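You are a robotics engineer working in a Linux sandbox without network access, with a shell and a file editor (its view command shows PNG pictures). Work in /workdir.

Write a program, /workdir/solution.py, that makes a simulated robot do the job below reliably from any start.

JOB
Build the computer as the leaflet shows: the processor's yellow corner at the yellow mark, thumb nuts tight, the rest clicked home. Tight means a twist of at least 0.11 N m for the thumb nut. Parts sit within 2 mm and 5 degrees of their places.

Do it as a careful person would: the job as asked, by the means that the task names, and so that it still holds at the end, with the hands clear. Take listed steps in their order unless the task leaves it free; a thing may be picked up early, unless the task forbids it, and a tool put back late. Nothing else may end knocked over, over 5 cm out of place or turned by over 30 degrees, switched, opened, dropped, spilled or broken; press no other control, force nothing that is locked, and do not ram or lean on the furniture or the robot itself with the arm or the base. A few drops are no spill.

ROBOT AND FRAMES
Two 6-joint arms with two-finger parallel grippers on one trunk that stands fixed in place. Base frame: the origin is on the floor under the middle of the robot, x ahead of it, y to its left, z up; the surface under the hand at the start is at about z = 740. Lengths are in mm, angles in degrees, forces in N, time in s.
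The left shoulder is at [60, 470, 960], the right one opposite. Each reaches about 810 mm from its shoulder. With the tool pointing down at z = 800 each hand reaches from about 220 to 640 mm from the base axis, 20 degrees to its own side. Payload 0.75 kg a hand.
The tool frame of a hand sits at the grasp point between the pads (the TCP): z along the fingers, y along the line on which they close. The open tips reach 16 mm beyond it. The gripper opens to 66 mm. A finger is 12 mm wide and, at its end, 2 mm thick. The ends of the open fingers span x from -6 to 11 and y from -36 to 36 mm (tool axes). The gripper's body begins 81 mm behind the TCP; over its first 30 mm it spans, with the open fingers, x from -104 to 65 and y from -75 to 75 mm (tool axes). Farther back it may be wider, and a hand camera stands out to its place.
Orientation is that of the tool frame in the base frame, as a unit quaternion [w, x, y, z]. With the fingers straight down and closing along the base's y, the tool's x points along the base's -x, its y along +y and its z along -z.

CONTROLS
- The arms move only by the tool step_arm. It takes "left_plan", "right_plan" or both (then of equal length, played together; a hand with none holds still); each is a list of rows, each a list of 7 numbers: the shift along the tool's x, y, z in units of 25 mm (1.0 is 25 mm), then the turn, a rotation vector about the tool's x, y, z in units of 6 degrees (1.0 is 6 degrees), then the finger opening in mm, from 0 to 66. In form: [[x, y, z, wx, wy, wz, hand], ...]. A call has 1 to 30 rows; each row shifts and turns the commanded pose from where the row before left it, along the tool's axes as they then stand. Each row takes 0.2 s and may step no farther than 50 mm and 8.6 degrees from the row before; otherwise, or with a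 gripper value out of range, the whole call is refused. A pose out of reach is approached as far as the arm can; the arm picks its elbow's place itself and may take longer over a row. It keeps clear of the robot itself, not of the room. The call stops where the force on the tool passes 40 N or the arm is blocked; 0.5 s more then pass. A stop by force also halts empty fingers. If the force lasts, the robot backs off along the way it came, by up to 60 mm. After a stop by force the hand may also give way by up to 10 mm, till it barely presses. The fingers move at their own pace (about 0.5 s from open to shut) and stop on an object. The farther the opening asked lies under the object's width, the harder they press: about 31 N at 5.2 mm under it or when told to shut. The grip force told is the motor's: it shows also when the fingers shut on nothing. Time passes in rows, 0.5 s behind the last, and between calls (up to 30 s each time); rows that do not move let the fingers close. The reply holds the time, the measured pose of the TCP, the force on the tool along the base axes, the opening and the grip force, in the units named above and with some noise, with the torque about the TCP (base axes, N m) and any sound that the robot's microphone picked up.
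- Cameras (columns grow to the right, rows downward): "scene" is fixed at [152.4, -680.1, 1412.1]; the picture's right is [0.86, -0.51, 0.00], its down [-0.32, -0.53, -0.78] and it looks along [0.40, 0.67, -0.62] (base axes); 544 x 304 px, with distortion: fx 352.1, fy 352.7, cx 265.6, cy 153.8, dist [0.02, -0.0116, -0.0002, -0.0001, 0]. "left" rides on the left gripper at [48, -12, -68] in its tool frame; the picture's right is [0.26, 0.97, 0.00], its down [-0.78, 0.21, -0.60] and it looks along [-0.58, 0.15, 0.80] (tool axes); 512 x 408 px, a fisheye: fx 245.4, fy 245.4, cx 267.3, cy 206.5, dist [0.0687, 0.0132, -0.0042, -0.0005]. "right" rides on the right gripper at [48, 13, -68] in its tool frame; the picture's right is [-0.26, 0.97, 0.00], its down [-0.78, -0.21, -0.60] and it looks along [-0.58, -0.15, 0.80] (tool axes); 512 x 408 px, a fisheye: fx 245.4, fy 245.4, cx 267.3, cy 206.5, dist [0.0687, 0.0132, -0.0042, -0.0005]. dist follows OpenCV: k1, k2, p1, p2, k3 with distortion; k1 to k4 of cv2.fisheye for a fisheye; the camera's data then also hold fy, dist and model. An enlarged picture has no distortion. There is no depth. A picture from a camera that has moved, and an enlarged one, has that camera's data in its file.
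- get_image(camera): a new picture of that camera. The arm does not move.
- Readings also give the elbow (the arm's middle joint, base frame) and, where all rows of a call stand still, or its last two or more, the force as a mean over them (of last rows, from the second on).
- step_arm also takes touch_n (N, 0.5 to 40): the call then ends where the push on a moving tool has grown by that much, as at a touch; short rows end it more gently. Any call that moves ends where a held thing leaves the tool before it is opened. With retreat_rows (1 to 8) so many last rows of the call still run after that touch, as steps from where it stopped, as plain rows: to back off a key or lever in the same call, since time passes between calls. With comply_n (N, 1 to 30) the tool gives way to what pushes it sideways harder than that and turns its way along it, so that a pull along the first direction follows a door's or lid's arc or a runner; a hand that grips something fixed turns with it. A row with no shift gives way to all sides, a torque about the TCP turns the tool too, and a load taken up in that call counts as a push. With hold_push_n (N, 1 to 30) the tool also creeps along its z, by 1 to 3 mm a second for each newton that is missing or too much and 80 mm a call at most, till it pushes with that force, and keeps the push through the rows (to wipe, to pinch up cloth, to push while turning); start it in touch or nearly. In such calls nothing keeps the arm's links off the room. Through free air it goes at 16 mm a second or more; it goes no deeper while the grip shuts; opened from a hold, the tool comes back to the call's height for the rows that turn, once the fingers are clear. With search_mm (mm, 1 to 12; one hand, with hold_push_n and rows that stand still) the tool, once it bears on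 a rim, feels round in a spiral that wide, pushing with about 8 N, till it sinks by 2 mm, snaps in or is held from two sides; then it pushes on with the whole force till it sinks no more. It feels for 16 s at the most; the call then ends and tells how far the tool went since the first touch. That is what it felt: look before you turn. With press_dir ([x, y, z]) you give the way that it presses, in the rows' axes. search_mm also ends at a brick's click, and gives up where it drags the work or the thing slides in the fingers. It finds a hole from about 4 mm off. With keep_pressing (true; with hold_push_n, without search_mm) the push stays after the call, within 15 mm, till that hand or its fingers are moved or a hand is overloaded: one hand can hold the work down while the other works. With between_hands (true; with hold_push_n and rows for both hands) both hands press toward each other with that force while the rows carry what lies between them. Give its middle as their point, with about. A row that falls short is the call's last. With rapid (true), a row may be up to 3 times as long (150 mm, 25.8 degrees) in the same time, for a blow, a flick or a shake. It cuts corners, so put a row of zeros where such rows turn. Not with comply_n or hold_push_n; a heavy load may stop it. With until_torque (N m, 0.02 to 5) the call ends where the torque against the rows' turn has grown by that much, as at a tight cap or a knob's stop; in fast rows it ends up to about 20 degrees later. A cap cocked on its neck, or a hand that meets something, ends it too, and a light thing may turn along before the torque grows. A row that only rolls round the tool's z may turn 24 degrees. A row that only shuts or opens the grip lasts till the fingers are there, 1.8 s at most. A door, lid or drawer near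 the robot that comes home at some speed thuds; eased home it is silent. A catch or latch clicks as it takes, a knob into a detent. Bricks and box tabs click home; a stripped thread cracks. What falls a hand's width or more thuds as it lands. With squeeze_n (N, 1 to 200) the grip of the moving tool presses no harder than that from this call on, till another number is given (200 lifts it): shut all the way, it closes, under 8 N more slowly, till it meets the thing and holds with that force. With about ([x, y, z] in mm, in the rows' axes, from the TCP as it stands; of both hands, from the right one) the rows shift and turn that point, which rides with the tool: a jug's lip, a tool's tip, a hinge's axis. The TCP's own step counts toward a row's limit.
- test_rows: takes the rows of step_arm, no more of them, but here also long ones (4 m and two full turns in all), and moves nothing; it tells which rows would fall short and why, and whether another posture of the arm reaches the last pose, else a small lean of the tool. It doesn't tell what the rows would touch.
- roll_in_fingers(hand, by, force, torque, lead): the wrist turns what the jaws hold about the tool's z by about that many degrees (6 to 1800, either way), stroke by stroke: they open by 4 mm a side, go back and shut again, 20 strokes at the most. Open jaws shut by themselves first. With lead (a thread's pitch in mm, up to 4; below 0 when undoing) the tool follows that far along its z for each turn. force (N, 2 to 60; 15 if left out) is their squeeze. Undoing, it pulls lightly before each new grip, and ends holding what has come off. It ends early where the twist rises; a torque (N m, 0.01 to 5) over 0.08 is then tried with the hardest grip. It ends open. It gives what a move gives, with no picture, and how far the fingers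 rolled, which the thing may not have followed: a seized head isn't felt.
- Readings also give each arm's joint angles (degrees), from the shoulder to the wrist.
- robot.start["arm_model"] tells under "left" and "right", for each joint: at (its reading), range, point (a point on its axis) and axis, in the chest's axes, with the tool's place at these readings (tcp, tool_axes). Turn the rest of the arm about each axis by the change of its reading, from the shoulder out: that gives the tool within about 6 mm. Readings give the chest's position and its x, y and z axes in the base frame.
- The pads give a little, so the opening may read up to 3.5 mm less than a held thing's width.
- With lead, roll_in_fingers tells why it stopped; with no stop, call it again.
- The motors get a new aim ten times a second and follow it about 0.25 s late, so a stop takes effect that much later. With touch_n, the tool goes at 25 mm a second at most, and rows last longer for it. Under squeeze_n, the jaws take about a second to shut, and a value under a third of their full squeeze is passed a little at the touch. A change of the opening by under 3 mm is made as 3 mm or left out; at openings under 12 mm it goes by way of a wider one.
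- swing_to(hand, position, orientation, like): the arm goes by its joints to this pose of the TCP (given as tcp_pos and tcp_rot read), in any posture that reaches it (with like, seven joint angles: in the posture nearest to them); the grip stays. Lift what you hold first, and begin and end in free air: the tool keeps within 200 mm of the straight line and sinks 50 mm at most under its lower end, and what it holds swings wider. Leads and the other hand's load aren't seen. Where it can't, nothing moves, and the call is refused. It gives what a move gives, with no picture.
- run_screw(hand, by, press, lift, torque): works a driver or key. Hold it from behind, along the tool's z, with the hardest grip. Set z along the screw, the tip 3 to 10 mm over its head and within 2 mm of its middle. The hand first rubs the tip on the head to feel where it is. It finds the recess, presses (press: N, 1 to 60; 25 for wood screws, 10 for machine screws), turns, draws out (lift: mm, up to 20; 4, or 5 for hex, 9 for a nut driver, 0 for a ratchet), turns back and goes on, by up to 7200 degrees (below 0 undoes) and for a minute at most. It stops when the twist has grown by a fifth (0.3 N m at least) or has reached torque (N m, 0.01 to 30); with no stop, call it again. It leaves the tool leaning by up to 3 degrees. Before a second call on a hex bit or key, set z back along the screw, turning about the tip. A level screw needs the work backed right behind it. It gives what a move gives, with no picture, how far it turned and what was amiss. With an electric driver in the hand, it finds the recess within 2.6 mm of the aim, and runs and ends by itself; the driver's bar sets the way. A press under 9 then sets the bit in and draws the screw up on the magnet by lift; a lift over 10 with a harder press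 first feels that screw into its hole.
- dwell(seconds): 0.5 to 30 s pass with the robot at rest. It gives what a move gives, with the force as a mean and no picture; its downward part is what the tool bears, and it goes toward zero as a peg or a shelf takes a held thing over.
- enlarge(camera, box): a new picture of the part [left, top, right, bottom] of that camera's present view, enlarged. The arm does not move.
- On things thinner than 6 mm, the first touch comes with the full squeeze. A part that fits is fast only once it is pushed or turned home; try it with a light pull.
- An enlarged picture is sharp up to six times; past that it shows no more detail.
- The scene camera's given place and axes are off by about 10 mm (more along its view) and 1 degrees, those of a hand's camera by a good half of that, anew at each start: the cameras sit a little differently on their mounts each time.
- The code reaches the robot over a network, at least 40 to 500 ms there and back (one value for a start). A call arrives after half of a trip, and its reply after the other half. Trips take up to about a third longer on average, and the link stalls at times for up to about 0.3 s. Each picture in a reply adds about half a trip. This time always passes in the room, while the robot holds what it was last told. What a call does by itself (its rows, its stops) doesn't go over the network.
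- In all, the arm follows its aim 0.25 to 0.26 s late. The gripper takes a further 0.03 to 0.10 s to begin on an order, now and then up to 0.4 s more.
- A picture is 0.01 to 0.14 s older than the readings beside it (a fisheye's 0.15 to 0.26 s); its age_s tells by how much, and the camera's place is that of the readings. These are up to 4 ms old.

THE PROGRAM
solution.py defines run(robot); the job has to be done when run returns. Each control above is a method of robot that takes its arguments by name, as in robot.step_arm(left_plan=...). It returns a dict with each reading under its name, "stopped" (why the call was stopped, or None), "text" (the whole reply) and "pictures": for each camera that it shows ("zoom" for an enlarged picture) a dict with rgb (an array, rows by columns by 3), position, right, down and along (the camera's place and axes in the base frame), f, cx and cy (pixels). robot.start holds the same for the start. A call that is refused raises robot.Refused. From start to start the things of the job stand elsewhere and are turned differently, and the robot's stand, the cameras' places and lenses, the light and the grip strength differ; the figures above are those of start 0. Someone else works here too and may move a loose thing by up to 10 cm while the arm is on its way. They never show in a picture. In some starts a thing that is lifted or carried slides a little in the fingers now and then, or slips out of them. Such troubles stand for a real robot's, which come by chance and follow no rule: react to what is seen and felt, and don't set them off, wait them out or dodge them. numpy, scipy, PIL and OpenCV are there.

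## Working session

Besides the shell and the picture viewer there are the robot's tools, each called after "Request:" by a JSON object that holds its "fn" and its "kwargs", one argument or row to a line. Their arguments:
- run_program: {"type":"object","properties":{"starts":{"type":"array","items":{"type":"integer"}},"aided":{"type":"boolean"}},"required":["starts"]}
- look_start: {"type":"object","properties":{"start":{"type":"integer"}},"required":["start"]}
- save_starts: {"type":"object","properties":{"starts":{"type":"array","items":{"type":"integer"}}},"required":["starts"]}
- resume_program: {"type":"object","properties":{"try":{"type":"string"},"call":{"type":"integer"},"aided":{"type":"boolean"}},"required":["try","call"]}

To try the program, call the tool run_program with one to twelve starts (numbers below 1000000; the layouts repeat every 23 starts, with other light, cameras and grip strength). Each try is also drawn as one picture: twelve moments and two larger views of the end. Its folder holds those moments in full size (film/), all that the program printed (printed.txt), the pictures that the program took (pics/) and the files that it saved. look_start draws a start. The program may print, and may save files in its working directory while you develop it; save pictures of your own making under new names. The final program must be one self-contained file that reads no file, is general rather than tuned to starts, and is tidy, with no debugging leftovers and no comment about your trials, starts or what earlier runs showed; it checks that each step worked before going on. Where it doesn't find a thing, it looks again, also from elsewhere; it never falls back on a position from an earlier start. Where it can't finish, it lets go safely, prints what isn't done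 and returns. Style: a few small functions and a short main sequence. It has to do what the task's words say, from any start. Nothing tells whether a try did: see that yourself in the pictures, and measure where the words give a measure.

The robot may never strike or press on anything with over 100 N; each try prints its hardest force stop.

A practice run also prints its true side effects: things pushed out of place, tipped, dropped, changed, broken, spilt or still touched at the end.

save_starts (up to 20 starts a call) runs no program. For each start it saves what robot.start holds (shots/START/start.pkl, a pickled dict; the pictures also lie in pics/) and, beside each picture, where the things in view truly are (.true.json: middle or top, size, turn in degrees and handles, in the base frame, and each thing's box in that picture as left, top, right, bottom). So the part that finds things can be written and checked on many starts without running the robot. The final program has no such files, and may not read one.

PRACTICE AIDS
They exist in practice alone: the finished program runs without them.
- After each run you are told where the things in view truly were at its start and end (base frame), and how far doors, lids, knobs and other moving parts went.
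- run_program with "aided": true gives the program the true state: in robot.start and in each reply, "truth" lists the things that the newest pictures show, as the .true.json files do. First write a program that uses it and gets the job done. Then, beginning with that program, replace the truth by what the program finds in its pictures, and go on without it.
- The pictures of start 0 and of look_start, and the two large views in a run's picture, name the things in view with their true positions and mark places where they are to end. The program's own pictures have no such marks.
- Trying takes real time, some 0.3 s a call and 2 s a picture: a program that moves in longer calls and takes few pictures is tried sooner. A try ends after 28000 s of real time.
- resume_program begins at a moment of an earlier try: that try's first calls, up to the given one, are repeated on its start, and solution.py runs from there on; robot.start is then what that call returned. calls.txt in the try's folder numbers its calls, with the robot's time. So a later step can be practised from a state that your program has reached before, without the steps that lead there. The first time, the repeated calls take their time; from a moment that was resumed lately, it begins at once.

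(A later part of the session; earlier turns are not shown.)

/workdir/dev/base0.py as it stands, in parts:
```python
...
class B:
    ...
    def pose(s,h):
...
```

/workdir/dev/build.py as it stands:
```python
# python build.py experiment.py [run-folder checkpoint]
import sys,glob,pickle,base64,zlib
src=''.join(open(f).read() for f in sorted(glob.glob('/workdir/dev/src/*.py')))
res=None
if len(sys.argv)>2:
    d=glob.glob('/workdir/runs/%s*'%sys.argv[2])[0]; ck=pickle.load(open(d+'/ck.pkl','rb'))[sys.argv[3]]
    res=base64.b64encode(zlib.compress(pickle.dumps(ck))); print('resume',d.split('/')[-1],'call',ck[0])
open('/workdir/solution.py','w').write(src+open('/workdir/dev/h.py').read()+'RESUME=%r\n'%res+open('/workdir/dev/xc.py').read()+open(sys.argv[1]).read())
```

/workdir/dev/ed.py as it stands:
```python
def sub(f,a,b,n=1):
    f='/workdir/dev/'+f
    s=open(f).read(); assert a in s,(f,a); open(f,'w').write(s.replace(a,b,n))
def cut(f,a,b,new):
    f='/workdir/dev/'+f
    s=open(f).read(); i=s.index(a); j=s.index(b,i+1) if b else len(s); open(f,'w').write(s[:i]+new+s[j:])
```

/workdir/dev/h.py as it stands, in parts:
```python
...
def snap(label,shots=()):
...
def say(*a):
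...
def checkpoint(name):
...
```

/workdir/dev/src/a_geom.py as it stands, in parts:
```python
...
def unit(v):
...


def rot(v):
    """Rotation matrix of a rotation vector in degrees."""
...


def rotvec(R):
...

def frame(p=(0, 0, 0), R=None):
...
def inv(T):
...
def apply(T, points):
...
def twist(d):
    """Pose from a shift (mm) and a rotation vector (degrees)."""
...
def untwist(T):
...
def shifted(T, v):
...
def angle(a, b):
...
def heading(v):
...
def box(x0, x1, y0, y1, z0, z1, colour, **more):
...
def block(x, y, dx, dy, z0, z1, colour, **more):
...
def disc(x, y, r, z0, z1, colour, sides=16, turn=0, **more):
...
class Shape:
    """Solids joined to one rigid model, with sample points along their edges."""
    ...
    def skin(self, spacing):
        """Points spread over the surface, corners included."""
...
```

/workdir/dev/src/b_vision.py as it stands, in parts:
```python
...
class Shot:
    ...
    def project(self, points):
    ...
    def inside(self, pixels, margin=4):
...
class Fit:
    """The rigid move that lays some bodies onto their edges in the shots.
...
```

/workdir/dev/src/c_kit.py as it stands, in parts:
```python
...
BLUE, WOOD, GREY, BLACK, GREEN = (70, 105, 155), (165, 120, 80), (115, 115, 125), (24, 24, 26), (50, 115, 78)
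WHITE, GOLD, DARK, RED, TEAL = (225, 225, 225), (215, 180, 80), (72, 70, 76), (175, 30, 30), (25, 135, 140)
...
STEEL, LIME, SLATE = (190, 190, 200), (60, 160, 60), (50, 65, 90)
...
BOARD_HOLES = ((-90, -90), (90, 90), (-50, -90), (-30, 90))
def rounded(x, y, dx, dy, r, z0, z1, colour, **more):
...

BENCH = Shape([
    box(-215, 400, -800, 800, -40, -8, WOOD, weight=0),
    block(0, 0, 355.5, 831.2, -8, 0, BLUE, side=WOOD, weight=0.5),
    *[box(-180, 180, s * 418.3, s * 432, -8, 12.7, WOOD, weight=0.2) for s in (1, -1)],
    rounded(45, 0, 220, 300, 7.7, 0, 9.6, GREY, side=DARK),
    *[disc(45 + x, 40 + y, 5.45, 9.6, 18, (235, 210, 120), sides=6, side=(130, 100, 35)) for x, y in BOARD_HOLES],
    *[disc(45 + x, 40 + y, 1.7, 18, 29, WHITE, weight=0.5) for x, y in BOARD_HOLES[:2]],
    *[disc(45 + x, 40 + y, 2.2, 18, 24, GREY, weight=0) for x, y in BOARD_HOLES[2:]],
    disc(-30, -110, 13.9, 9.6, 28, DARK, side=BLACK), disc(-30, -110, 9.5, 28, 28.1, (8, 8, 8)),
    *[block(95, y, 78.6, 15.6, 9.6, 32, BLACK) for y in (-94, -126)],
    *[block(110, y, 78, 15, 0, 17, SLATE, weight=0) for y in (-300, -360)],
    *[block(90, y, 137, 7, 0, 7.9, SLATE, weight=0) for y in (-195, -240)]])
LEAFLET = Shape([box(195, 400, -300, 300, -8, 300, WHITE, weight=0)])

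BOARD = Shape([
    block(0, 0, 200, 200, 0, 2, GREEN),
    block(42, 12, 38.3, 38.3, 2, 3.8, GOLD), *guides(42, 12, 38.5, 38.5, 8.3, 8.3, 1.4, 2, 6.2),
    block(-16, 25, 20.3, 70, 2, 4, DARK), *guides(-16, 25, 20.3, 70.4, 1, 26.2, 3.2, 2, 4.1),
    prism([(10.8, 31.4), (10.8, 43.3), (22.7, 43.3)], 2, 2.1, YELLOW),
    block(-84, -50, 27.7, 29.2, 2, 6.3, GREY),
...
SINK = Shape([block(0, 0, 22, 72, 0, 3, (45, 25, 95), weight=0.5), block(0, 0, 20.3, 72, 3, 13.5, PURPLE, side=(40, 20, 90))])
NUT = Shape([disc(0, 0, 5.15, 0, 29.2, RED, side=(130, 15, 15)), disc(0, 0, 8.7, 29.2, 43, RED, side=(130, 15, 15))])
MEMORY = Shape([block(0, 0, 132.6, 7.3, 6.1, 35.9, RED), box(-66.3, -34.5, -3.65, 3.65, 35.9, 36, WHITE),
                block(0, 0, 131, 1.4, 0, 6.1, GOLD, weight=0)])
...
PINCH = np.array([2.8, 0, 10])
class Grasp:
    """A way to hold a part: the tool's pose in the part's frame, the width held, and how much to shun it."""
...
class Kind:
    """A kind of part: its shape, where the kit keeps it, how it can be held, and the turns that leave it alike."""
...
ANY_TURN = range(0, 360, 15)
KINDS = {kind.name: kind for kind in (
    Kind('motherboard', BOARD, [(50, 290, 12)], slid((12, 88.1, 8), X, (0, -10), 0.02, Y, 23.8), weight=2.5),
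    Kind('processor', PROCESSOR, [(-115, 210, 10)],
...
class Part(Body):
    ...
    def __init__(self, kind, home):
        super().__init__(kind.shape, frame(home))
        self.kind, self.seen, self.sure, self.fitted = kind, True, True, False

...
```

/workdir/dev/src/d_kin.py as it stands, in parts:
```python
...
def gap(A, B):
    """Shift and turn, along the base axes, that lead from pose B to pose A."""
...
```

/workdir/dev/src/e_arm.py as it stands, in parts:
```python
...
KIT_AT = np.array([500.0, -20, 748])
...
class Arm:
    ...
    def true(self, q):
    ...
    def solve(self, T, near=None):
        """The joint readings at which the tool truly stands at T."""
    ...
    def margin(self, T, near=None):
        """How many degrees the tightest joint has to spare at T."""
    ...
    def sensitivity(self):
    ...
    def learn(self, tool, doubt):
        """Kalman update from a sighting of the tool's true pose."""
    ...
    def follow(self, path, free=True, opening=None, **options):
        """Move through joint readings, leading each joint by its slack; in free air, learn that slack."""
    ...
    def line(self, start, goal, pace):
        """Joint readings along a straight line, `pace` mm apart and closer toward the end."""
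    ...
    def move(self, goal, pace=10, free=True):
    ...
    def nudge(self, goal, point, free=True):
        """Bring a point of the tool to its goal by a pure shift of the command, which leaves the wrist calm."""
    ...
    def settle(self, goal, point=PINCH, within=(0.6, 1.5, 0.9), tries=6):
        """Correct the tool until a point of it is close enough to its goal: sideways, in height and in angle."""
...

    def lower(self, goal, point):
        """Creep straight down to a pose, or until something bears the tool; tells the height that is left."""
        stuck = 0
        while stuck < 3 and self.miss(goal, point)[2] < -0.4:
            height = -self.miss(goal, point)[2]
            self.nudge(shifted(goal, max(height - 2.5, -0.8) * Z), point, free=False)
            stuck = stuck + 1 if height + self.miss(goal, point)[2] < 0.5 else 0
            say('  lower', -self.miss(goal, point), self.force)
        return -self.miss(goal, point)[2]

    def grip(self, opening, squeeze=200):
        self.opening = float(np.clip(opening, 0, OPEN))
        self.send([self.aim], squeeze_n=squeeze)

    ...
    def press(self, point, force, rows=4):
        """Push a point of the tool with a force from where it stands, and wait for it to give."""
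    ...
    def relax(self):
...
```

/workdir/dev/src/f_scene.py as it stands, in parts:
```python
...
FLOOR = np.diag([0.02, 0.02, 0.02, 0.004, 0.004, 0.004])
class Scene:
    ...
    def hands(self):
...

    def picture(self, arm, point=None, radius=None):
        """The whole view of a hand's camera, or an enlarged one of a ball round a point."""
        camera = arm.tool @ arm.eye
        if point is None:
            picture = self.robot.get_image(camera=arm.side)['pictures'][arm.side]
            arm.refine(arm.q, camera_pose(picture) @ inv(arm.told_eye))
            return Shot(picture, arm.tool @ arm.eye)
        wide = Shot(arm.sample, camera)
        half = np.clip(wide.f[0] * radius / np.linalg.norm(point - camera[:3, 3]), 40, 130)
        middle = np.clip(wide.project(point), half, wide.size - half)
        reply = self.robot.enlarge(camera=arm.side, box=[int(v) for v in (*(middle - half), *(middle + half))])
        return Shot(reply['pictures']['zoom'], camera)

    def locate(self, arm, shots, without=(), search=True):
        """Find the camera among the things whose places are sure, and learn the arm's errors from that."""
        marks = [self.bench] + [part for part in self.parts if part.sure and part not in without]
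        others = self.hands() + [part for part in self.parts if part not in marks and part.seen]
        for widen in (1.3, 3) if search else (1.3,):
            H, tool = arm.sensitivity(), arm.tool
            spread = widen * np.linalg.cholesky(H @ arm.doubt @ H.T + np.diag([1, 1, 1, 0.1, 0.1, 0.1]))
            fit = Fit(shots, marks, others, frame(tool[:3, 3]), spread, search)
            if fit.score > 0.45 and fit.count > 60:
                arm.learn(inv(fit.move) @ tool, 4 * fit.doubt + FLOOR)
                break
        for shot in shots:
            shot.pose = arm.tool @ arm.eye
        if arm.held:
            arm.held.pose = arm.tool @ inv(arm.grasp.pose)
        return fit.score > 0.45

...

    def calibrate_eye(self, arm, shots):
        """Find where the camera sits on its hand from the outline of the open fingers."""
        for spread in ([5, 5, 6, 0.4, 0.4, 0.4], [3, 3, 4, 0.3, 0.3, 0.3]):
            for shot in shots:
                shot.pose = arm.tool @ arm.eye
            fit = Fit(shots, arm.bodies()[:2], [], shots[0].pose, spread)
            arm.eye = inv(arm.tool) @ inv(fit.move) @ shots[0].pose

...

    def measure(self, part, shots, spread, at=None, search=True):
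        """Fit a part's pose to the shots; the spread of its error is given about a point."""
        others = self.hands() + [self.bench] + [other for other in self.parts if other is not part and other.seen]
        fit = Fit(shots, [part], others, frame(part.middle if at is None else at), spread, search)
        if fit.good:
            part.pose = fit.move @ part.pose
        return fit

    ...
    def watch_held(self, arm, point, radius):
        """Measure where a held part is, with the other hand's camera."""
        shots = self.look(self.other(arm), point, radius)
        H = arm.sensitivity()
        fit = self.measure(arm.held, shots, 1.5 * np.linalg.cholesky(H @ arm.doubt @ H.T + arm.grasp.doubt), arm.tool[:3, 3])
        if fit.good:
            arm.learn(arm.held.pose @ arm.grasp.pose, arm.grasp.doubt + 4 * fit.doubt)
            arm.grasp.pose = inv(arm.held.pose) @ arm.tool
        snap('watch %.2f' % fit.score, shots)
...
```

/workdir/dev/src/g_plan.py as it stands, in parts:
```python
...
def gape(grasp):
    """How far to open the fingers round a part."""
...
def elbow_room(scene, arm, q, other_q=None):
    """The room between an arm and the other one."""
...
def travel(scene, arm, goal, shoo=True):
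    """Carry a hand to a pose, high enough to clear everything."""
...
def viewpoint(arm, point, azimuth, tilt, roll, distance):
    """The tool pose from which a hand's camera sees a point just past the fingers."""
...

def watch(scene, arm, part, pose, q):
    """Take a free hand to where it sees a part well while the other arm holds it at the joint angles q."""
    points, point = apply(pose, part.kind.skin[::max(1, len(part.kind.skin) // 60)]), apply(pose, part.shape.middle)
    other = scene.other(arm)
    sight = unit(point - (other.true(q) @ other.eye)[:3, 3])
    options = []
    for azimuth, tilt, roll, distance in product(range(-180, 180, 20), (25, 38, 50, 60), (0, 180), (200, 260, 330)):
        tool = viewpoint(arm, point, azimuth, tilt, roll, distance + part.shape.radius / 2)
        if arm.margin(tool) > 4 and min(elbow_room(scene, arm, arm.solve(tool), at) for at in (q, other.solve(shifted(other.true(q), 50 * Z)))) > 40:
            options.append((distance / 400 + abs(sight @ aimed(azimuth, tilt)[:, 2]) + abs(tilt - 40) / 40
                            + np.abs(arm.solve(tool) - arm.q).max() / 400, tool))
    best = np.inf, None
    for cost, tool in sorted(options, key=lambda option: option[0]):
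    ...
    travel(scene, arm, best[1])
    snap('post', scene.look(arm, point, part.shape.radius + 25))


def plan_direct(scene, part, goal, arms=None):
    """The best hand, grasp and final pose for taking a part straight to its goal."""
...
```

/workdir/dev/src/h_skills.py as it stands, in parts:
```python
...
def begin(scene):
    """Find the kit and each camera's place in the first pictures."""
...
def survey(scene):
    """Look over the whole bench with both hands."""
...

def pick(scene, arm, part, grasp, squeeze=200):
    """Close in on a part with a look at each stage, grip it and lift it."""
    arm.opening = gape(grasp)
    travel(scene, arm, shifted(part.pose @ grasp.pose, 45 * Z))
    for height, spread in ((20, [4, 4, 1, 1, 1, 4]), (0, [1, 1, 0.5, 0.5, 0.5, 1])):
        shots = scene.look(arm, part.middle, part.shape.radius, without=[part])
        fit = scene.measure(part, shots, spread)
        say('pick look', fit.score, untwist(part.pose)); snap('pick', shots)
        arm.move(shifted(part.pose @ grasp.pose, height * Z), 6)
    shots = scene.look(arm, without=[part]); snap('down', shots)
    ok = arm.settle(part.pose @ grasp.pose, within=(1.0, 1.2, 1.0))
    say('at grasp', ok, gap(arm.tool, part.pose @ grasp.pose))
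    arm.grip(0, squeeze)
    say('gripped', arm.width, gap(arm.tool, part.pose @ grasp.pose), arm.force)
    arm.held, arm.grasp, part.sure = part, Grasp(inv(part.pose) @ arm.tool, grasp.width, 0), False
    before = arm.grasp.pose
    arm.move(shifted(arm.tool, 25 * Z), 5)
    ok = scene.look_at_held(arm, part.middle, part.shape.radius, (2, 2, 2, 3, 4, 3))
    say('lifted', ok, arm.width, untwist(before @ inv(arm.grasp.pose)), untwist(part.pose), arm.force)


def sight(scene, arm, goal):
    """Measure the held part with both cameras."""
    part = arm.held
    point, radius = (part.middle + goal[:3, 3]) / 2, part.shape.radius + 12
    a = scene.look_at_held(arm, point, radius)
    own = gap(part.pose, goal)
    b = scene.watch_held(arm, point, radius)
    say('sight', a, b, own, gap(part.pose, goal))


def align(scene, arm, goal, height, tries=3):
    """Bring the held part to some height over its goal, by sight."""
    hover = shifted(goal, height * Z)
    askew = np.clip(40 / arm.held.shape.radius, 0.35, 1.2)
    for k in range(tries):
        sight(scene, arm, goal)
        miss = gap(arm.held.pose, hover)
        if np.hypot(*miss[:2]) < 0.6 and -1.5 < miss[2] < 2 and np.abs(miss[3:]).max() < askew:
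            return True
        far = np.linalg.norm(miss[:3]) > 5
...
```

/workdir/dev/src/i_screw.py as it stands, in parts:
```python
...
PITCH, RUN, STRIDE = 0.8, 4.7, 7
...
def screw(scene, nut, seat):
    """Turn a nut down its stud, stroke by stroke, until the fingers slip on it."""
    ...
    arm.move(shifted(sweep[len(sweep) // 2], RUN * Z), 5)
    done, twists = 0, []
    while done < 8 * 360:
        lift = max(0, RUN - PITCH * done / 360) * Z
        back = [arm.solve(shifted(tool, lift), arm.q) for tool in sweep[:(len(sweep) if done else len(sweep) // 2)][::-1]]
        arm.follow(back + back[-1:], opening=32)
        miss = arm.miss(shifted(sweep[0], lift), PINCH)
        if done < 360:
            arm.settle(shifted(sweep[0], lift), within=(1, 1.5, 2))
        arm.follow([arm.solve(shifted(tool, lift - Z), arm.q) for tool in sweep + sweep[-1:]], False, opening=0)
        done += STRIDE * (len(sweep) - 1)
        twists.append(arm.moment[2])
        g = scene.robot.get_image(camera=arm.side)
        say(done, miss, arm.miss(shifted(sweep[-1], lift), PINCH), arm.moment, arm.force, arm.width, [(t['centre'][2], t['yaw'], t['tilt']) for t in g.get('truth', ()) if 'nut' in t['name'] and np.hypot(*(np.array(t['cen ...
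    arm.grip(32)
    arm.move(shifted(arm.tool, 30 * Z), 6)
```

View /workdir/v/a.png

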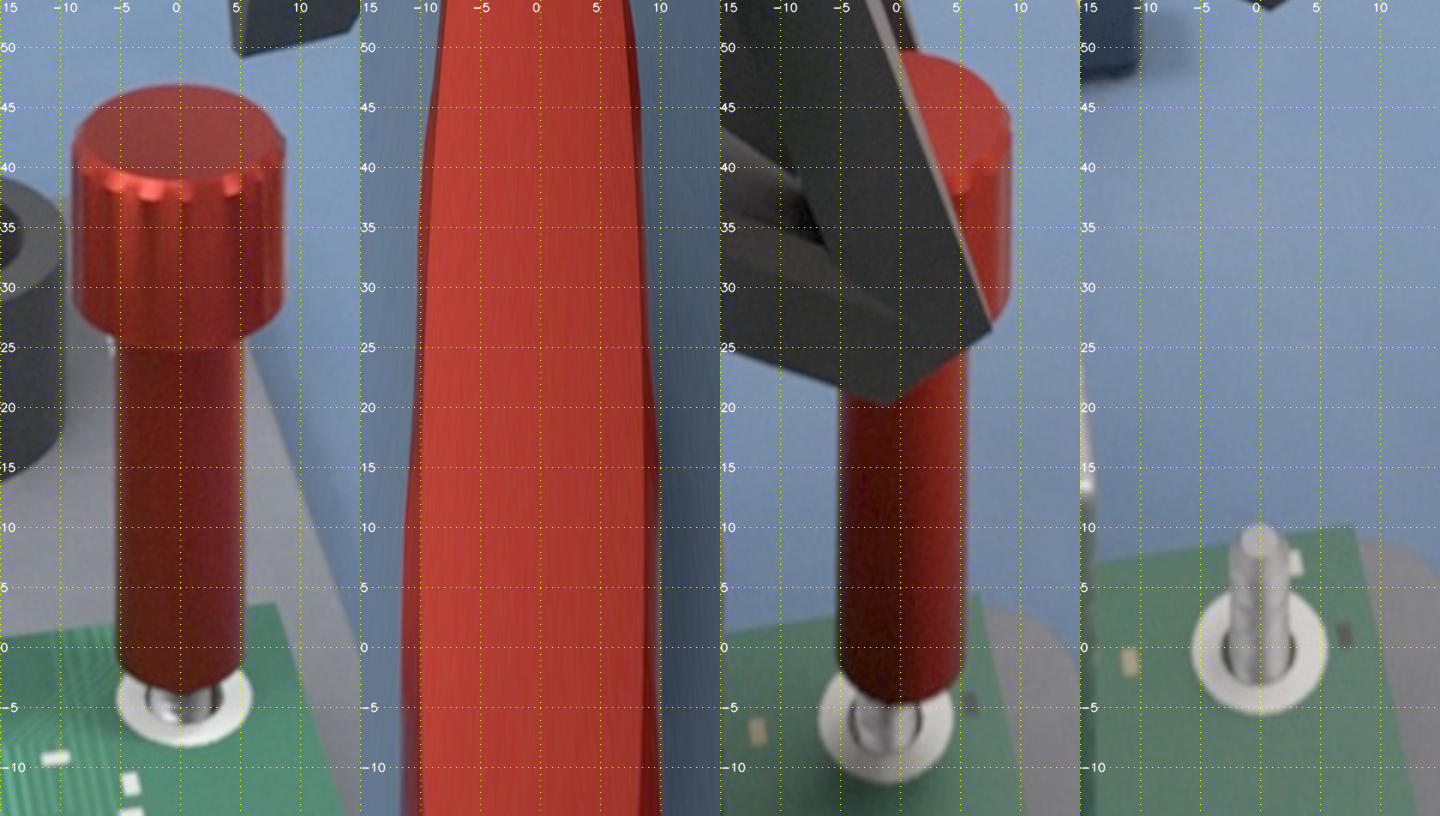

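```bash
cd /workdir/dev; cp -r src src_bak1; python - <<'E'
from ed import *
cut('src/c_kit.py',"BENCH = Shape([","LEAFLET = ",'''BENCH = Shape([
    box(-215, 400, -800, 800, -40, -8, WOOD, weight=0),
    block(0, 0, 355.5, 831.2, -8, 0, BLUE, side=WOOD, weight=0.5),
    *[box(-180, 180, s * 418.3, s * 432, -8, 12.7, WOOD, weight=0.2) for s in (1, -1)],
    *[block(110, y, 78, 15, 0, 17, SLATE, weight=0) for y in (-300, -360)],
    *[block(90, y, 137, 7, 0, 7.9, SLATE, weight=0) for y in (-195, -240)]])
PLATE = Shape([
    rounded(45, 0, 220, 300, 7.7, 0, 9.6, GREY, side=DARK),
    *[disc(45 + x, 40 + y, 5.45, 9.6, 18, (235, 210, 120), sides=6, side=(130, 100, 35)) for x, y in BOARD_HOLES],
    *[disc(45 + x, 40 + y, 2.35, 18, 28.3, STEEL, weight=0.5) for x, y in BOARD_HOLES[:2]],
    *[disc(45 + x, 40 + y, 2.2, 18, 24, GREY, weight=0) for x, y in BOARD_HOLES[2:]],
    disc(-30, -110, 13.9, 9.6, 28, DARK, side=BLACK), disc(-30, -110, 9.5, 28, 28.1, (8, 8, 8)),
    *[block(95, y, 78.6, 15.6, 9.6, 32, BLACK) for y in (-94, -126)]])
''')
cut('src/c_kit.py',"NUT = Shape(","MEMORY = ",'''NUT = Shape([disc(0, 0, 5.3, 0, 29, RED, side=(130, 15, 15)), disc(0, 0, 8.8, 29, 41.8, (110, 15, 15), side=(130, 15, 15)),
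             disc(0, 0, 8.1, 41.8, 43, RED, side=(130, 15, 15))])
''')
sub('src/c_kit.py',"""    Kind('motherboard', BOARD,""","""    Kind('plate', PLATE, [(0, 0, 0)], []),
    Kind('motherboard', BOARD,""")
sub('src/c_kit.py',"self.kind, self.seen, self.sure, self.fitted = kind, True, True, False","self.kind, self.seen, self.sure, self.fitted = kind, True, True, kind.name == 'plate'")
cut('src/f_scene.py',"    def locate(","    def calibrate_eye",'''    def locate(self, arm, shots, marks=None, search=True):
        """Find the camera among the things whose places are sure, and learn the arm's errors from that."""
        marks = marks or self.marks()
        others = self.hands() + [body for body in self.things() if body not in marks]
        for widen in (1.3, 3) if search else (1.3,):
            H, tool = arm.sensitivity(), arm.tool
            spread = widen * np.linalg.cholesky(H @ arm.doubt @ H.T + np.diag([1, 1, 1, 0.1, 0.1, 0.1]))
            fit = Fit(shots, marks, others, frame(tool[:3, 3]), spread, search)
            if fit.score > 0.45 and fit.count > 60:
                arm.learn(inv(fit.move) @ tool, 4 * fit.doubt + FLOOR)
                break
        for shot in shots:
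            shot.pose = arm.tool @ arm.eye
        if arm.held:
            arm.held.pose = arm.tool @ inv(arm.grasp.pose)
        return fit.score > 0.45

    def look(self, arm, point=None, radius=45, without=(), close=None):
        """Take a whole picture and an enlarged one; the things in `close` have the last word on the camera's place."""
        shots = [self.picture(arm)]
        self.locate(arm, shots, self.marks(without))
        if point is not None and shots[0].inside(shots[0].project(point), 20):
            shots.append(self.picture(arm, point, radius))
            self.locate(arm, shots, close or self.marks(without), search=False)
        return shots

    def track_build(self, shots, spread=3):
        """The plate slides on the mat when it is pushed: follow it with all that is on it."""
        build = [part for part in self.parts if part.fitted]
        others = self.hands() + [body for body in self.things() if body not in build]
        fit = Fit(shots, build, others, frame(build[0].middle), spread * np.array([1, 1, 0.02, 0.01, 0.01, 0.4]))
        for part in build if fit.good else ():
            part.pose = fit.move @ part.pose
        say('build', fit.score, fit.change)
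        return fit.good

''')
sub('src/f_scene.py','''    def picture(self''','''    def things(self):
        return [self.bench, self.leaflet] + [part for part in self.parts if part.seen]

    def marks(self, without=()):
        return [self.bench] + [part for part in self.parts if part.sure and part not in without]

    def picture(self''')
cut('src/f_scene.py',"    def measure(",None,'''    def fit(self, part, shots, spread, at=None):
        others = self.hands() + [body for body in self.things() if body is not part]
        return Fit(shots, [part], others, frame(part.middle if at is None else at), spread)

    def measure(self, part, shots, prior, at=None):
        """Correct a part's pose from one camera's shots, which tell its distance poorly.

        `prior` is the covariance of its error about a point; returns the fit and what is left of that.
        """
        base = frame(part.middle if at is None else at)
        fit = self.fit(part, shots, 1.5 * np.linalg.cholesky(prior), base[:3, 3])
        if not fit.good:
            return fit, prior
        sight = np.r_[unit(part.middle - shots[0].pose[:3, 3]), 0, 0, 0]
        gain = prior @ np.linalg.inv(prior + 4 * fit.doubt + FLOOR + 6 * np.outer(sight, sight))
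        part.pose = base @ twist(gain @ fit.change) @ inv(base) @ part.pose
        return fit, prior - gain @ prior

    def look_at_held(self, arm, point, radius, spread=(1.2, 0.6, 1.2, 0.8, 3, 0.8), close=None):
        """Measure how a part sits in the fingers, with the same hand's camera."""
        shots = self.look(arm, point, radius, close=close)
        tool = arm.tool
        axes = np.kron(np.eye(2), tool[:3, :3]) * spread
        fit, arm.grasp.doubt = self.measure(arm.held, shots, axes @ axes.T, apply(tool, PINCH))
        arm.grasp.pose = inv(arm.held.pose) @ tool
        snap('held %.2f' % fit.score, shots)
        return fit.good

    def watch_held(self, arm, point, radius, close=None):
        """Measure where a held part is with the other hand's camera, and share its error between arm and grasp."""
        shots = self.look(self.other(arm), point, radius, close=close)
        H, before = arm.sensitivity(), arm.held.pose
        placing = H @ arm.doubt @ H.T
        fit, _ = self.measure(arm.held, shots, placing + arm.grasp.doubt, apply(arm.tool, PINCH))
        if fit.good:
            arm.learn(arm.held.pose @ arm.grasp.pose, arm.grasp.doubt + FLOOR)
            arm.grasp.pose = inv(arm.held.pose) @ arm.tool
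        snap('watch %.2f' % fit.score, shots)
        return fit.good
''')
sub('src/f_scene.py',"H, before = arm.sensitivity(), arm.held.pose\n        placing = H @ arm.doubt @ H.T\n        fit, _ = self.measure(arm.held, shots, placing + arm.grasp.doubt,","H = arm.sensitivity()\n        fit, _ = self.measure(arm.held, shots, H @ arm.doubt @ H.T + arm.grasp.doubt,")
cut('src/g_plan.py',"def watch(","    best = np.inf, None",'''def watch(scene, arm, part, pose, q):
    """Take a free hand to where it sees a part well while the other arm holds it at the joint angles q."""
    points, point = apply(pose, part.kind.skin[::max(1, len(part.kind.skin) // 60)]), apply(pose, part.shape.middle)
    other = scene.other(arm)
    closing, above = heading(other.true(q)[:3, 1]), other.solve(shifted(other.true(q), 50 * Z))
    options = []
    for azimuth, tilt, roll, distance in product(range(-180, 180, 15), (25, 38, 50, 60), (0, 180), (170, 220, 280, 340)):
        tool = viewpoint(arm, point, azimuth, tilt, roll, distance + part.shape.radius / 2)
        if arm.margin(tool) > 4 and min(elbow_room(scene, arm, arm.solve(tool), at) for at in (q, above)) > 35:
            options.append((distance / 400 + np.sin(np.radians(azimuth - closing)) ** 2 + abs(tilt - 48) / 40
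                            + np.abs(arm.solve(tool) - arm.q).max() / 400, tool))
''')
sub('src/g_plan.py',"""    snap('post', scene.look(arm, point, part.shape.radius + 25))""","""    build = [other for other in scene.parts if other.fitted]
    shots = [scene.picture(arm)]
    scene.locate(arm, shots, scene.marks(build))
    scene.track_build(shots)
    snap('post', scene.look(arm, point, part.shape.radius + 25))""")
cut('src/e_arm.py',"    def lower(","    def grip(",'''    def lower(self, goal, point, entry):
        """Creep straight down to a pose, or until something bears the tool; tells the height that is left.

        The last of the way before the height `entry` is only taken when the point is well in line.
        """
        stuck = waited = 0
        while stuck < 3 and self.miss(goal, point)[2] < -0.4:
            *aside, height = -self.miss(goal, point)
            wait = entry + 0.5 < height < entry + 3 and np.hypot(*aside) > 0.45 and waited < 5
            step = 0.2 if wait else min(2.5, max(1.6, height - entry - 2.2)) if height > entry else 2.5
            self.nudge(shifted(goal, max(height - step, -0.8) * Z), point, free=height - step > entry + 0.5)
            waited += wait
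            stuck = stuck + 1 if not wait and height + self.miss(goal, point)[2] < 0.4 else 0
            say('  lower', -self.miss(goal, point), self.force)
        return -self.miss(goal, point)[2]

''')
cut('src/h_skills.py',"def pick(",None,'''def pick(scene, arm, part, grasp, squeeze=200):
    """Close in on a part with a look at each stage, grip it and lift it."""
    arm.opening = gape(grasp)
    travel(scene, arm, shifted(part.pose @ grasp.pose, 45 * Z))
    for height, spread in ((20, [3, 3, 0.5, 0.5, 0.5, 3]), (0, [1, 1, 0.3, 0.3, 0.3, 1])):
        shots = scene.look(arm, part.middle, part.shape.radius, without=[part])
        fit, _ = scene.measure(part, shots, np.diag(spread) ** 2)
        say('pick look', fit.score, untwist(part.pose)); snap('pick', shots)
        arm.move(shifted(part.pose @ grasp.pose, height * Z), 6)
    ok = arm.settle(part.pose @ grasp.pose, within=(1.0, 1.2, 1.0))
    say('at grasp', ok, gap(arm.tool, part.pose @ grasp.pose))
    arm.grip(0, squeeze)
    say('gripped', arm.width, gap(arm.tool, part.pose @ grasp.pose), arm.force)
    arm.held, arm.grasp, part.sure = part, Grasp(inv(part.pose) @ arm.tool, grasp.width, 0, grasp.skew), False
    before = arm.grasp.pose
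    arm.move(shifted(arm.tool, 25 * Z), 5)
    ok = scene.look_at_held(arm, part.middle, part.shape.radius, (1.5, 1.5, 1.5, 2, 3, 2))
    say('lifted', ok, arm.width, untwist(before @ inv(arm.grasp.pose)), untwist(part.pose), arm.force)


def foot(arm):
    """Where the held part's foot is in the tool frame."""
    return inv(arm.grasp.pose)[:3, 3]


def sight(scene, arm, goal, host):
    """Measure the held part against what it goes into, with both cameras."""
    part = arm.held
    point, radius = (part.middle + goal[:3, 3]) / 2, part.shape.radius + 12
    a = scene.look_at_held(arm, point, radius, close=[host])
    own = gap(part.pose, goal)
    b = scene.watch_held(arm, point, radius, close=[host])
    say('sight', a, b, own, gap(part.pose, goal))
    return a or b


def like(part, goal):
    """The goal, turned about its axis as the part now stands if the part is round."""
    if part.kind.turns is not ANY_TURN:
        return goal
    return goal @ frame(R=rot(Z * rotvec(inv(goal) @ part.pose)[2]))


def align(scene, arm, goal, host, height):
    """Bring the held part to some height over its goal, by sight."""
    askew = np.clip(40 / arm.held.shape.radius, 0.4, 1.2)
    for _ in range(4):
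        sight(scene, arm, goal, host)
        hover = shifted(like(arm.held, goal), height * Z)
        miss = gap(arm.held.pose, hover)
        if np.hypot(*miss[:2]) < 1.5 and -2 < miss[2] < 3 and np.abs(miss[3:]).max() < askew:
            return
        if np.linalg.norm(miss[:3]) > 5:
            arm.move(shifted(hover, 1.5 * Z) @ arm.grasp.pose, 4)
        ok = arm.settle(hover @ arm.grasp.pose, foot(arm), (1, 1.5, 0.8 * askew), 4)
        say(' settled', ok, gap(arm.held.pose, hover))
''')
E
cat > xc.py <<'E'
def truth(scene,arm,name,near=None):
    g=scene.robot.get_image(camera=arm.side)
    say('truth',[(np.array(t['centre'])-KIT_AT,t['yaw'],t['tilt']) for t in g.get('truth',()) if name in t['name'] and (near is None or np.hypot(*(np.array(t['centre'])-KIT_AT-near)[:2])<40)])
def carry(scene,part,host,seat,entry,arms=None):
    cost,arm,grasp,end=plan_direct(scene,part,host.pose@frame(seat),arms)
    say(part.kind.name,arm.side,cost,untwist(grasp.pose),angle(grasp.pose[:3,2],-Z),grasp.skew)
    pick(scene,arm,part,grasp)
    rel=inv(host.pose)@end
    hover=shifted(end,(entry+14)*Z)@arm.grasp.pose
    watch(scene,scene.other(arm),part,shifted(end,entry*Z),arm.solve(hover))
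    end=scene.end=host.pose@rel
    travel(scene,arm,shifted(end,(entry+14)*Z)@arm.grasp.pose)
    return arm,end
def insert(scene,arm,end,host,entry,home,force=6,tries=6):
    for k in range(tries):
        align(scene,arm,end,host,entry+6)
        end=like(arm.held,end)
        left=arm.lower(end@arm.grasp.pose,foot(arm),entry)
        if left>home:
            arm.press(foot(arm),-force*Z); left=gap(arm.held.pose,end)[2]; say('pressed',gap(arm.held.pose,end),arm.force)
        sight(scene,arm,end,host)
        if gap(arm.held.pose,end)[2]<home: return True
        arm.relax(); arm.move(shifted(arm.tool,(entry+7-left)*Z),4)
    return False
def release(scene,arm):
    part=arm.held; arm.relax(); arm.held=None; arm.grip(gape(arm.grasp)); arm.move(shifted(arm.tool,30*Z),5)
    sh=scene.look(scene.other(arm),part.middle,part.shape.radius+10); f,_=scene.measure(part,sh,np.diag([1,1,2,1,1,1.])**2); say('released',f.score,untwist(part.pose)); snap('rel',sh)
def done(scene,part,pose):
    part.pose=pose; part.sure=part.fitted=True
E
cat > x3.py <<'E'
def experiment(scene):
    begin(scene); survey(scene)
    P=scene.parts; plate,board=P[:2]; P[7].seen=P[7].sure=False
    arm,end=carry(scene,board,plate,(45,40,18),11)
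    assert insert(scene,arm,end,plate,11,3)
    release(scene,arm); done(scene,board,end)
    checkpoint('board')
    for i,xy in ((6,(-45,-50)),(4,(135,130))):
        arm,end=carry(scene,P[i],plate,(*xy,20),9)
        assert insert(scene,arm,end,board,9,6.2,4)
        release(scene,arm)
        checkpoint('on%d'%i)
        screw(scene,P[i],end); done(scene,P[i],end)
        checkpoint('nut%d'%i)
E
python - <<'E'
import sys; sys.path.insert(0,'/workdir/dev')
from ed import *
cut('src/i_screw.py',"    done, twists = 0, []","    arm.grip(32)",'''    done, twists = 0, []
    while done < 8 * 360:
        lift = max(0, RUN - PITCH * done / 360) * Z
        back = [arm.solve(shifted(tool, lift), arm.q) for tool in sweep[:(len(sweep) if done else len(sweep) // 2)][::-1]]
        arm.follow(back + back[-1:], opening=32)
        miss = arm.miss(shifted(sweep[0], lift), PINCH)
        if done < 360:
            arm.settle(shifted(sweep[0], lift), within=(1, 1.5, 2))
        arm.follow([arm.solve(shifted(tool, lift - Z), arm.q) for tool in sweep + sweep[-1:]], False, opening=0)
        done += STRIDE * (len(sweep) - 1)
        twists.append(arm.moment[2])
        g = scene.robot.get_image(camera=arm.side)
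        say(done, miss, arm.miss(shifted(sweep[-1], lift), PINCH), arm.moment, arm.force, arm.width, [(t['centre'], t['yaw'], t['tilt']) for t in g.get('truth', ()) if 'nut' in t['name'] and np.hypot(*(np.array(t['centre']) - KIT_AT - seat[:3, 3])[:2]) < 15])
        if arm.width < 10 or (len(twists) > 4 and min(twists[-2:]) > np.median(twists) + 0.07):
            break
''')
E
python build.py x3.py
```

```text
(no output)
```

Request:
{"fn": "run_program", "kwargs": {
  "starts": [29],
  "aided": true
}}

```text
start 29: the program ran to its end; ended at 72 s after 38 calls; force stops 0; side effects: none; picture: runs/028_start29/film.png
truly, at the start (base frame, mm): green motherboard middle [550.0, 270.0, 775.0], turned -90.0 degrees; processor middle [385.0, 190.0, 760.0], turned -90.0 degrees; copper cooler middle [385.0, 310.0, 766.0], turned -90.0 degrees; thumb nut middle [380.0, 115.0, 769.0], turned -90.0 degrees; thumb nut middle [380.0, 63.0, 769.0], turned -90.0 degrees; thumb nut middle [380.0, 11.0, 769.0], turned -90.0 degrees; thumb nut middle [318.0, -50.0, 753.0], turned -169.0 degrees; cooler fan middle [380.0, -110.0, 755.0], turned -90.0 degrees; purple heat sink middle [365.0, -205.0, 755.0], turned -90.0 degrees; memory stick middle [590.0, -215.0, 768.0], turned -90.0 degrees; memory stick middle [590.0, -260.0, 768.0], turned -90.0 degrees; graphics card middle [480.0, -337.0, 787.0], turned -90.0 degrees; sound card middle [415.0, -341.0, 780.0], turned -90.0 degrees; teal drive middle [610.0, -320.0, 798.0], turned -90.0 degrees; teal drive middle [610.0, -380.0, 798.0], turned -90.0 degrees; green power button middle [360.0, -310.0, 761.0], turned -90.0 degrees
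truly, at the end (base frame, mm): green motherboard middle [552.0, 272.0, 775.0], turned -89.0 degrees; processor middle [385.0, 190.0, 760.0], turned -90.0 degrees; copper cooler middle [385.0, 310.0, 766.0], turned -90.0 degrees; thumb nut middle [380.0, 115.0, 769.0], turned -90.0 degrees; thumb nut middle [380.0, 63.0, 769.0], turned -90.0 degrees; thumb nut middle [380.0, 11.0, 769.0], turned -90.0 degrees; thumb nut middle [318.0, -50.0, 753.0], turned -174.0 degrees; cooler fan middle [380.0, -110.0, 755.0], turned -90.0 degrees; purple heat sink middle [365.0, -205.0, 755.0], turned -90.0 degrees; memory stick middle [590.0, -215.0, 768.0], turned -90.0 degrees; memory stick middle [590.0, -260.0, 768.0], turned -90.0 degrees; graphics card middle [480.0, -337.0, 787.0], turned -90.0 degrees; sound card middle [415.0, -341.0, 780.0], turned -90.0 degrees; teal drive middle [610.0, -320.0, 798.0], turned -90.0 degrees; teal drive middle [610.0, -380.0, 798.0], turned -90.0 degrees; green power button middle [360.0, -310.0, 761.0], turned -90.0 degrees
%s arm stopped: %s' % (self.side, reply['stopped']))
<run_path>.Trouble: the right arm stopped: stopped in row 10 (left hand): the held thing left the tool; the commanded pose is now the measured one
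```

```bash
cd /workdir; tail -n +9 runs/028*/say.txt | cut -c1-200
```

```text
[24 50s] motherboard left 0.29 [ 12.12  88.1   24.51   0.   165.     0.  ] 15.0 0
[28 55s] pick look 0.84 [ 50.07 289.89  12.    -0.27   0.07  -0.09]
[31 59s] pick look 0.84 [ 50.05 290.38  11.96  -0.3   -0.12  -0.14]
[32 62s] at grasp True [ 0.29  0.04  0.11  0.1   0.01 -0.14]
[33 64s] gripped 23.5 [ 0.32  0.37 -0.4   0.13 -0.08 -0.17] [-0.4 -0.9  4.7]
[36 66s] lifted True 23.5 [-0.3   0.77 -1.13 -0.02 -0.06  0.02] [ 49.35 291.7   33.5   -0.21   0.1    0.25] [ 1.1 -0.1 -5.1]
   #38 step_arm: stopped in row 10 (left hand): the held thing left the tool; the commanded pose is now the measured one
Traceback (most recent call last):
  File "solution.py", line 1411, in experiment
    arm,end=carry(scene,board,plate,(45,40,18),11)
            ~~~~~^^^^^^^^^^^^^^^^^^^^^^^^^^^^^^^^^
  File "solution.py", line 1388, in carry
    watch(scene,scene.other(arm),part,shifted(end,entry*Z),arm.solve(hover))
    ~~~~~^^^^^^^^^^^^^^^^^^^^^^^^^^^^^^^^^^^^^^^^^^^^^^^^^^^^^^^^^^^^^^^^^^^
  File "solution.py", line 1151, in watch
    travel(scene, arm, best[1])
    ~~~~~~^^^^^^^^^^^^^^^^^^^^^
  File "solution.py", line 1110, in travel
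    arm.follow(across + down)
    ~~~~~~~~~~^^^^^^^^^^^^^^^
  File "solution.py", line 803, in follow
    self.send(aims, **options)
    ~~~~~~~~~^^^^^^^^^^^^^^^^^
  File "solution.py", line 790, in send
    raise Trouble('the %s arm stopped: %s' % (self.side, reply['stopped']))
<run_path>.Trouble: the right arm stopped: stopped in row 10 (left hand): the held thing left the tool; the commanded pose is now the measured one

[38 72s] end
```

```bash
cd /workdir/dev; python - <<'E'
from ed import *
cut('src/g_plan.py',"def watch(","    options = []",'''def watch(scene, arm, part, pose, tool, start):
    """Take a free hand to where it sees a part well at a pose, out of the way of the other hand's trip there."""
    points, point = apply(pose, part.kind.skin[::max(1, len(part.kind.skin) // 60)]), apply(pose, part.shape.middle)
    other = scene.other(arm)
    q, closing = other.solve(tool), heading(tool[:3, 1])
    trip = [q, other.solve(start), *np.linspace(*(other.solve(shifted(T, 60 * Z)) for T in (tool, start)), 5)]
''')
sub('src/g_plan.py',"min(elbow_room(scene, arm, arm.solve(tool), at) for at in (q, above)) > 35","all(elbow_room(scene, arm, arm.solve(tool), at) > 35 for at in trip)")
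cut('xc.py',"    pick(scene,arm,part,grasp)","    return arm,end",'''    rel=inv(host.pose)@end
    watch(scene,scene.other(arm),part,shifted(end,entry*Z),shifted(end,(entry+6)*Z)@grasp.pose,part.pose@grasp.pose)
    end=scene.end=host.pose@rel
    pick(scene,arm,part,grasp)
    travel(scene,arm,shifted(end,(entry+14)*Z)@arm.grasp.pose)
''')
E
python build.py x3.py
```

```text
(no output)
```

Request:
{"fn": "run_program", "kwargs": {
  "starts": [52],
  "aided": true
}}

```text
start 52: the program ran to its end; ended at 644 s after 314 calls; force stops 0; side effects: none; picture: runs/029_start52/film.png
truly, at the start (base frame, mm): green motherboard middle [550.0, 270.0, 775.0], turned -90.0 degrees; processor middle [385.0, 190.0, 760.0], turned -90.0 degrees; copper cooler middle [385.0, 310.0, 766.0], turned -90.0 degrees; thumb nut middle [380.0, 115.0, 769.0], turned -90.0 degrees; thumb nut middle [380.0, 63.0, 769.0], turned -90.0 degrees; thumb nut middle [380.0, 11.0, 769.0], turned -90.0 degrees; thumb nut middle [318.0, -50.0, 753.0], turned -169.0 degrees; cooler fan middle [380.0, -110.0, 755.0], turned -90.0 degrees; purple heat sink middle [365.0, -205.0, 755.0], turned -90.0 degrees; memory stick middle [590.0, -215.0, 768.0], turned -90.0 degrees; memory stick middle [590.0, -260.0, 768.0], turned -90.0 degrees; graphics card middle [480.0, -338.0, 787.0], turned -90.0 degrees; sound card middle [415.0, -341.0, 780.0], turned -90.0 degrees; teal drive middle [610.0, -320.0, 798.0], turned -90.0 degrees; teal drive middle [610.0, -380.0, 798.0], turned -90.0 degrees; green power button middle [360.0, -310.0, 761.0], turned -90.0 degrees
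truly, at the end (base frame, mm): green motherboard middle [569.0, 38.0, 781.0], turned -94.0 degrees; processor middle [385.0, 190.0, 760.0], turned -90.0 degrees; copper cooler middle [385.0, 310.0, 766.0], turned -90.0 degrees; thumb nut middle [666.0, 120.0, 794.0], turned -125.0 degrees; thumb nut middle [473.0, -47.0, 789.0], turned -136.0 degrees; thumb nut middle [316.0, -49.0, 753.0], turned 137.0 degrees; cooler fan middle [380.0, -110.0, 755.0], turned -90.0 degrees; purple heat sink middle [365.0, -205.0, 755.0], turned -90.0 degrees; memory stick middle [590.0, -215.0, 768.0], turned -90.0 degrees; memory stick middle [590.0, -260.0, 768.0], turned -90.0 degrees; graphics card middle [480.0, -338.0, 787.0], turned -90.0 degrees; sound card middle [415.0, -341.0, 780.0], turned -90.0 degrees; teal drive middle [610.0, -320.0, 798.0], turned -90.0 degrees; teal drive middle [610.0, -380.0, 798.0], turned -90.0 degrees; green power button middle [360.0, -310.0, 761.0], turned -90.0 degrees; computer frame middle [567.0, -3.0, 764.0], turned -94.0 degrees
```

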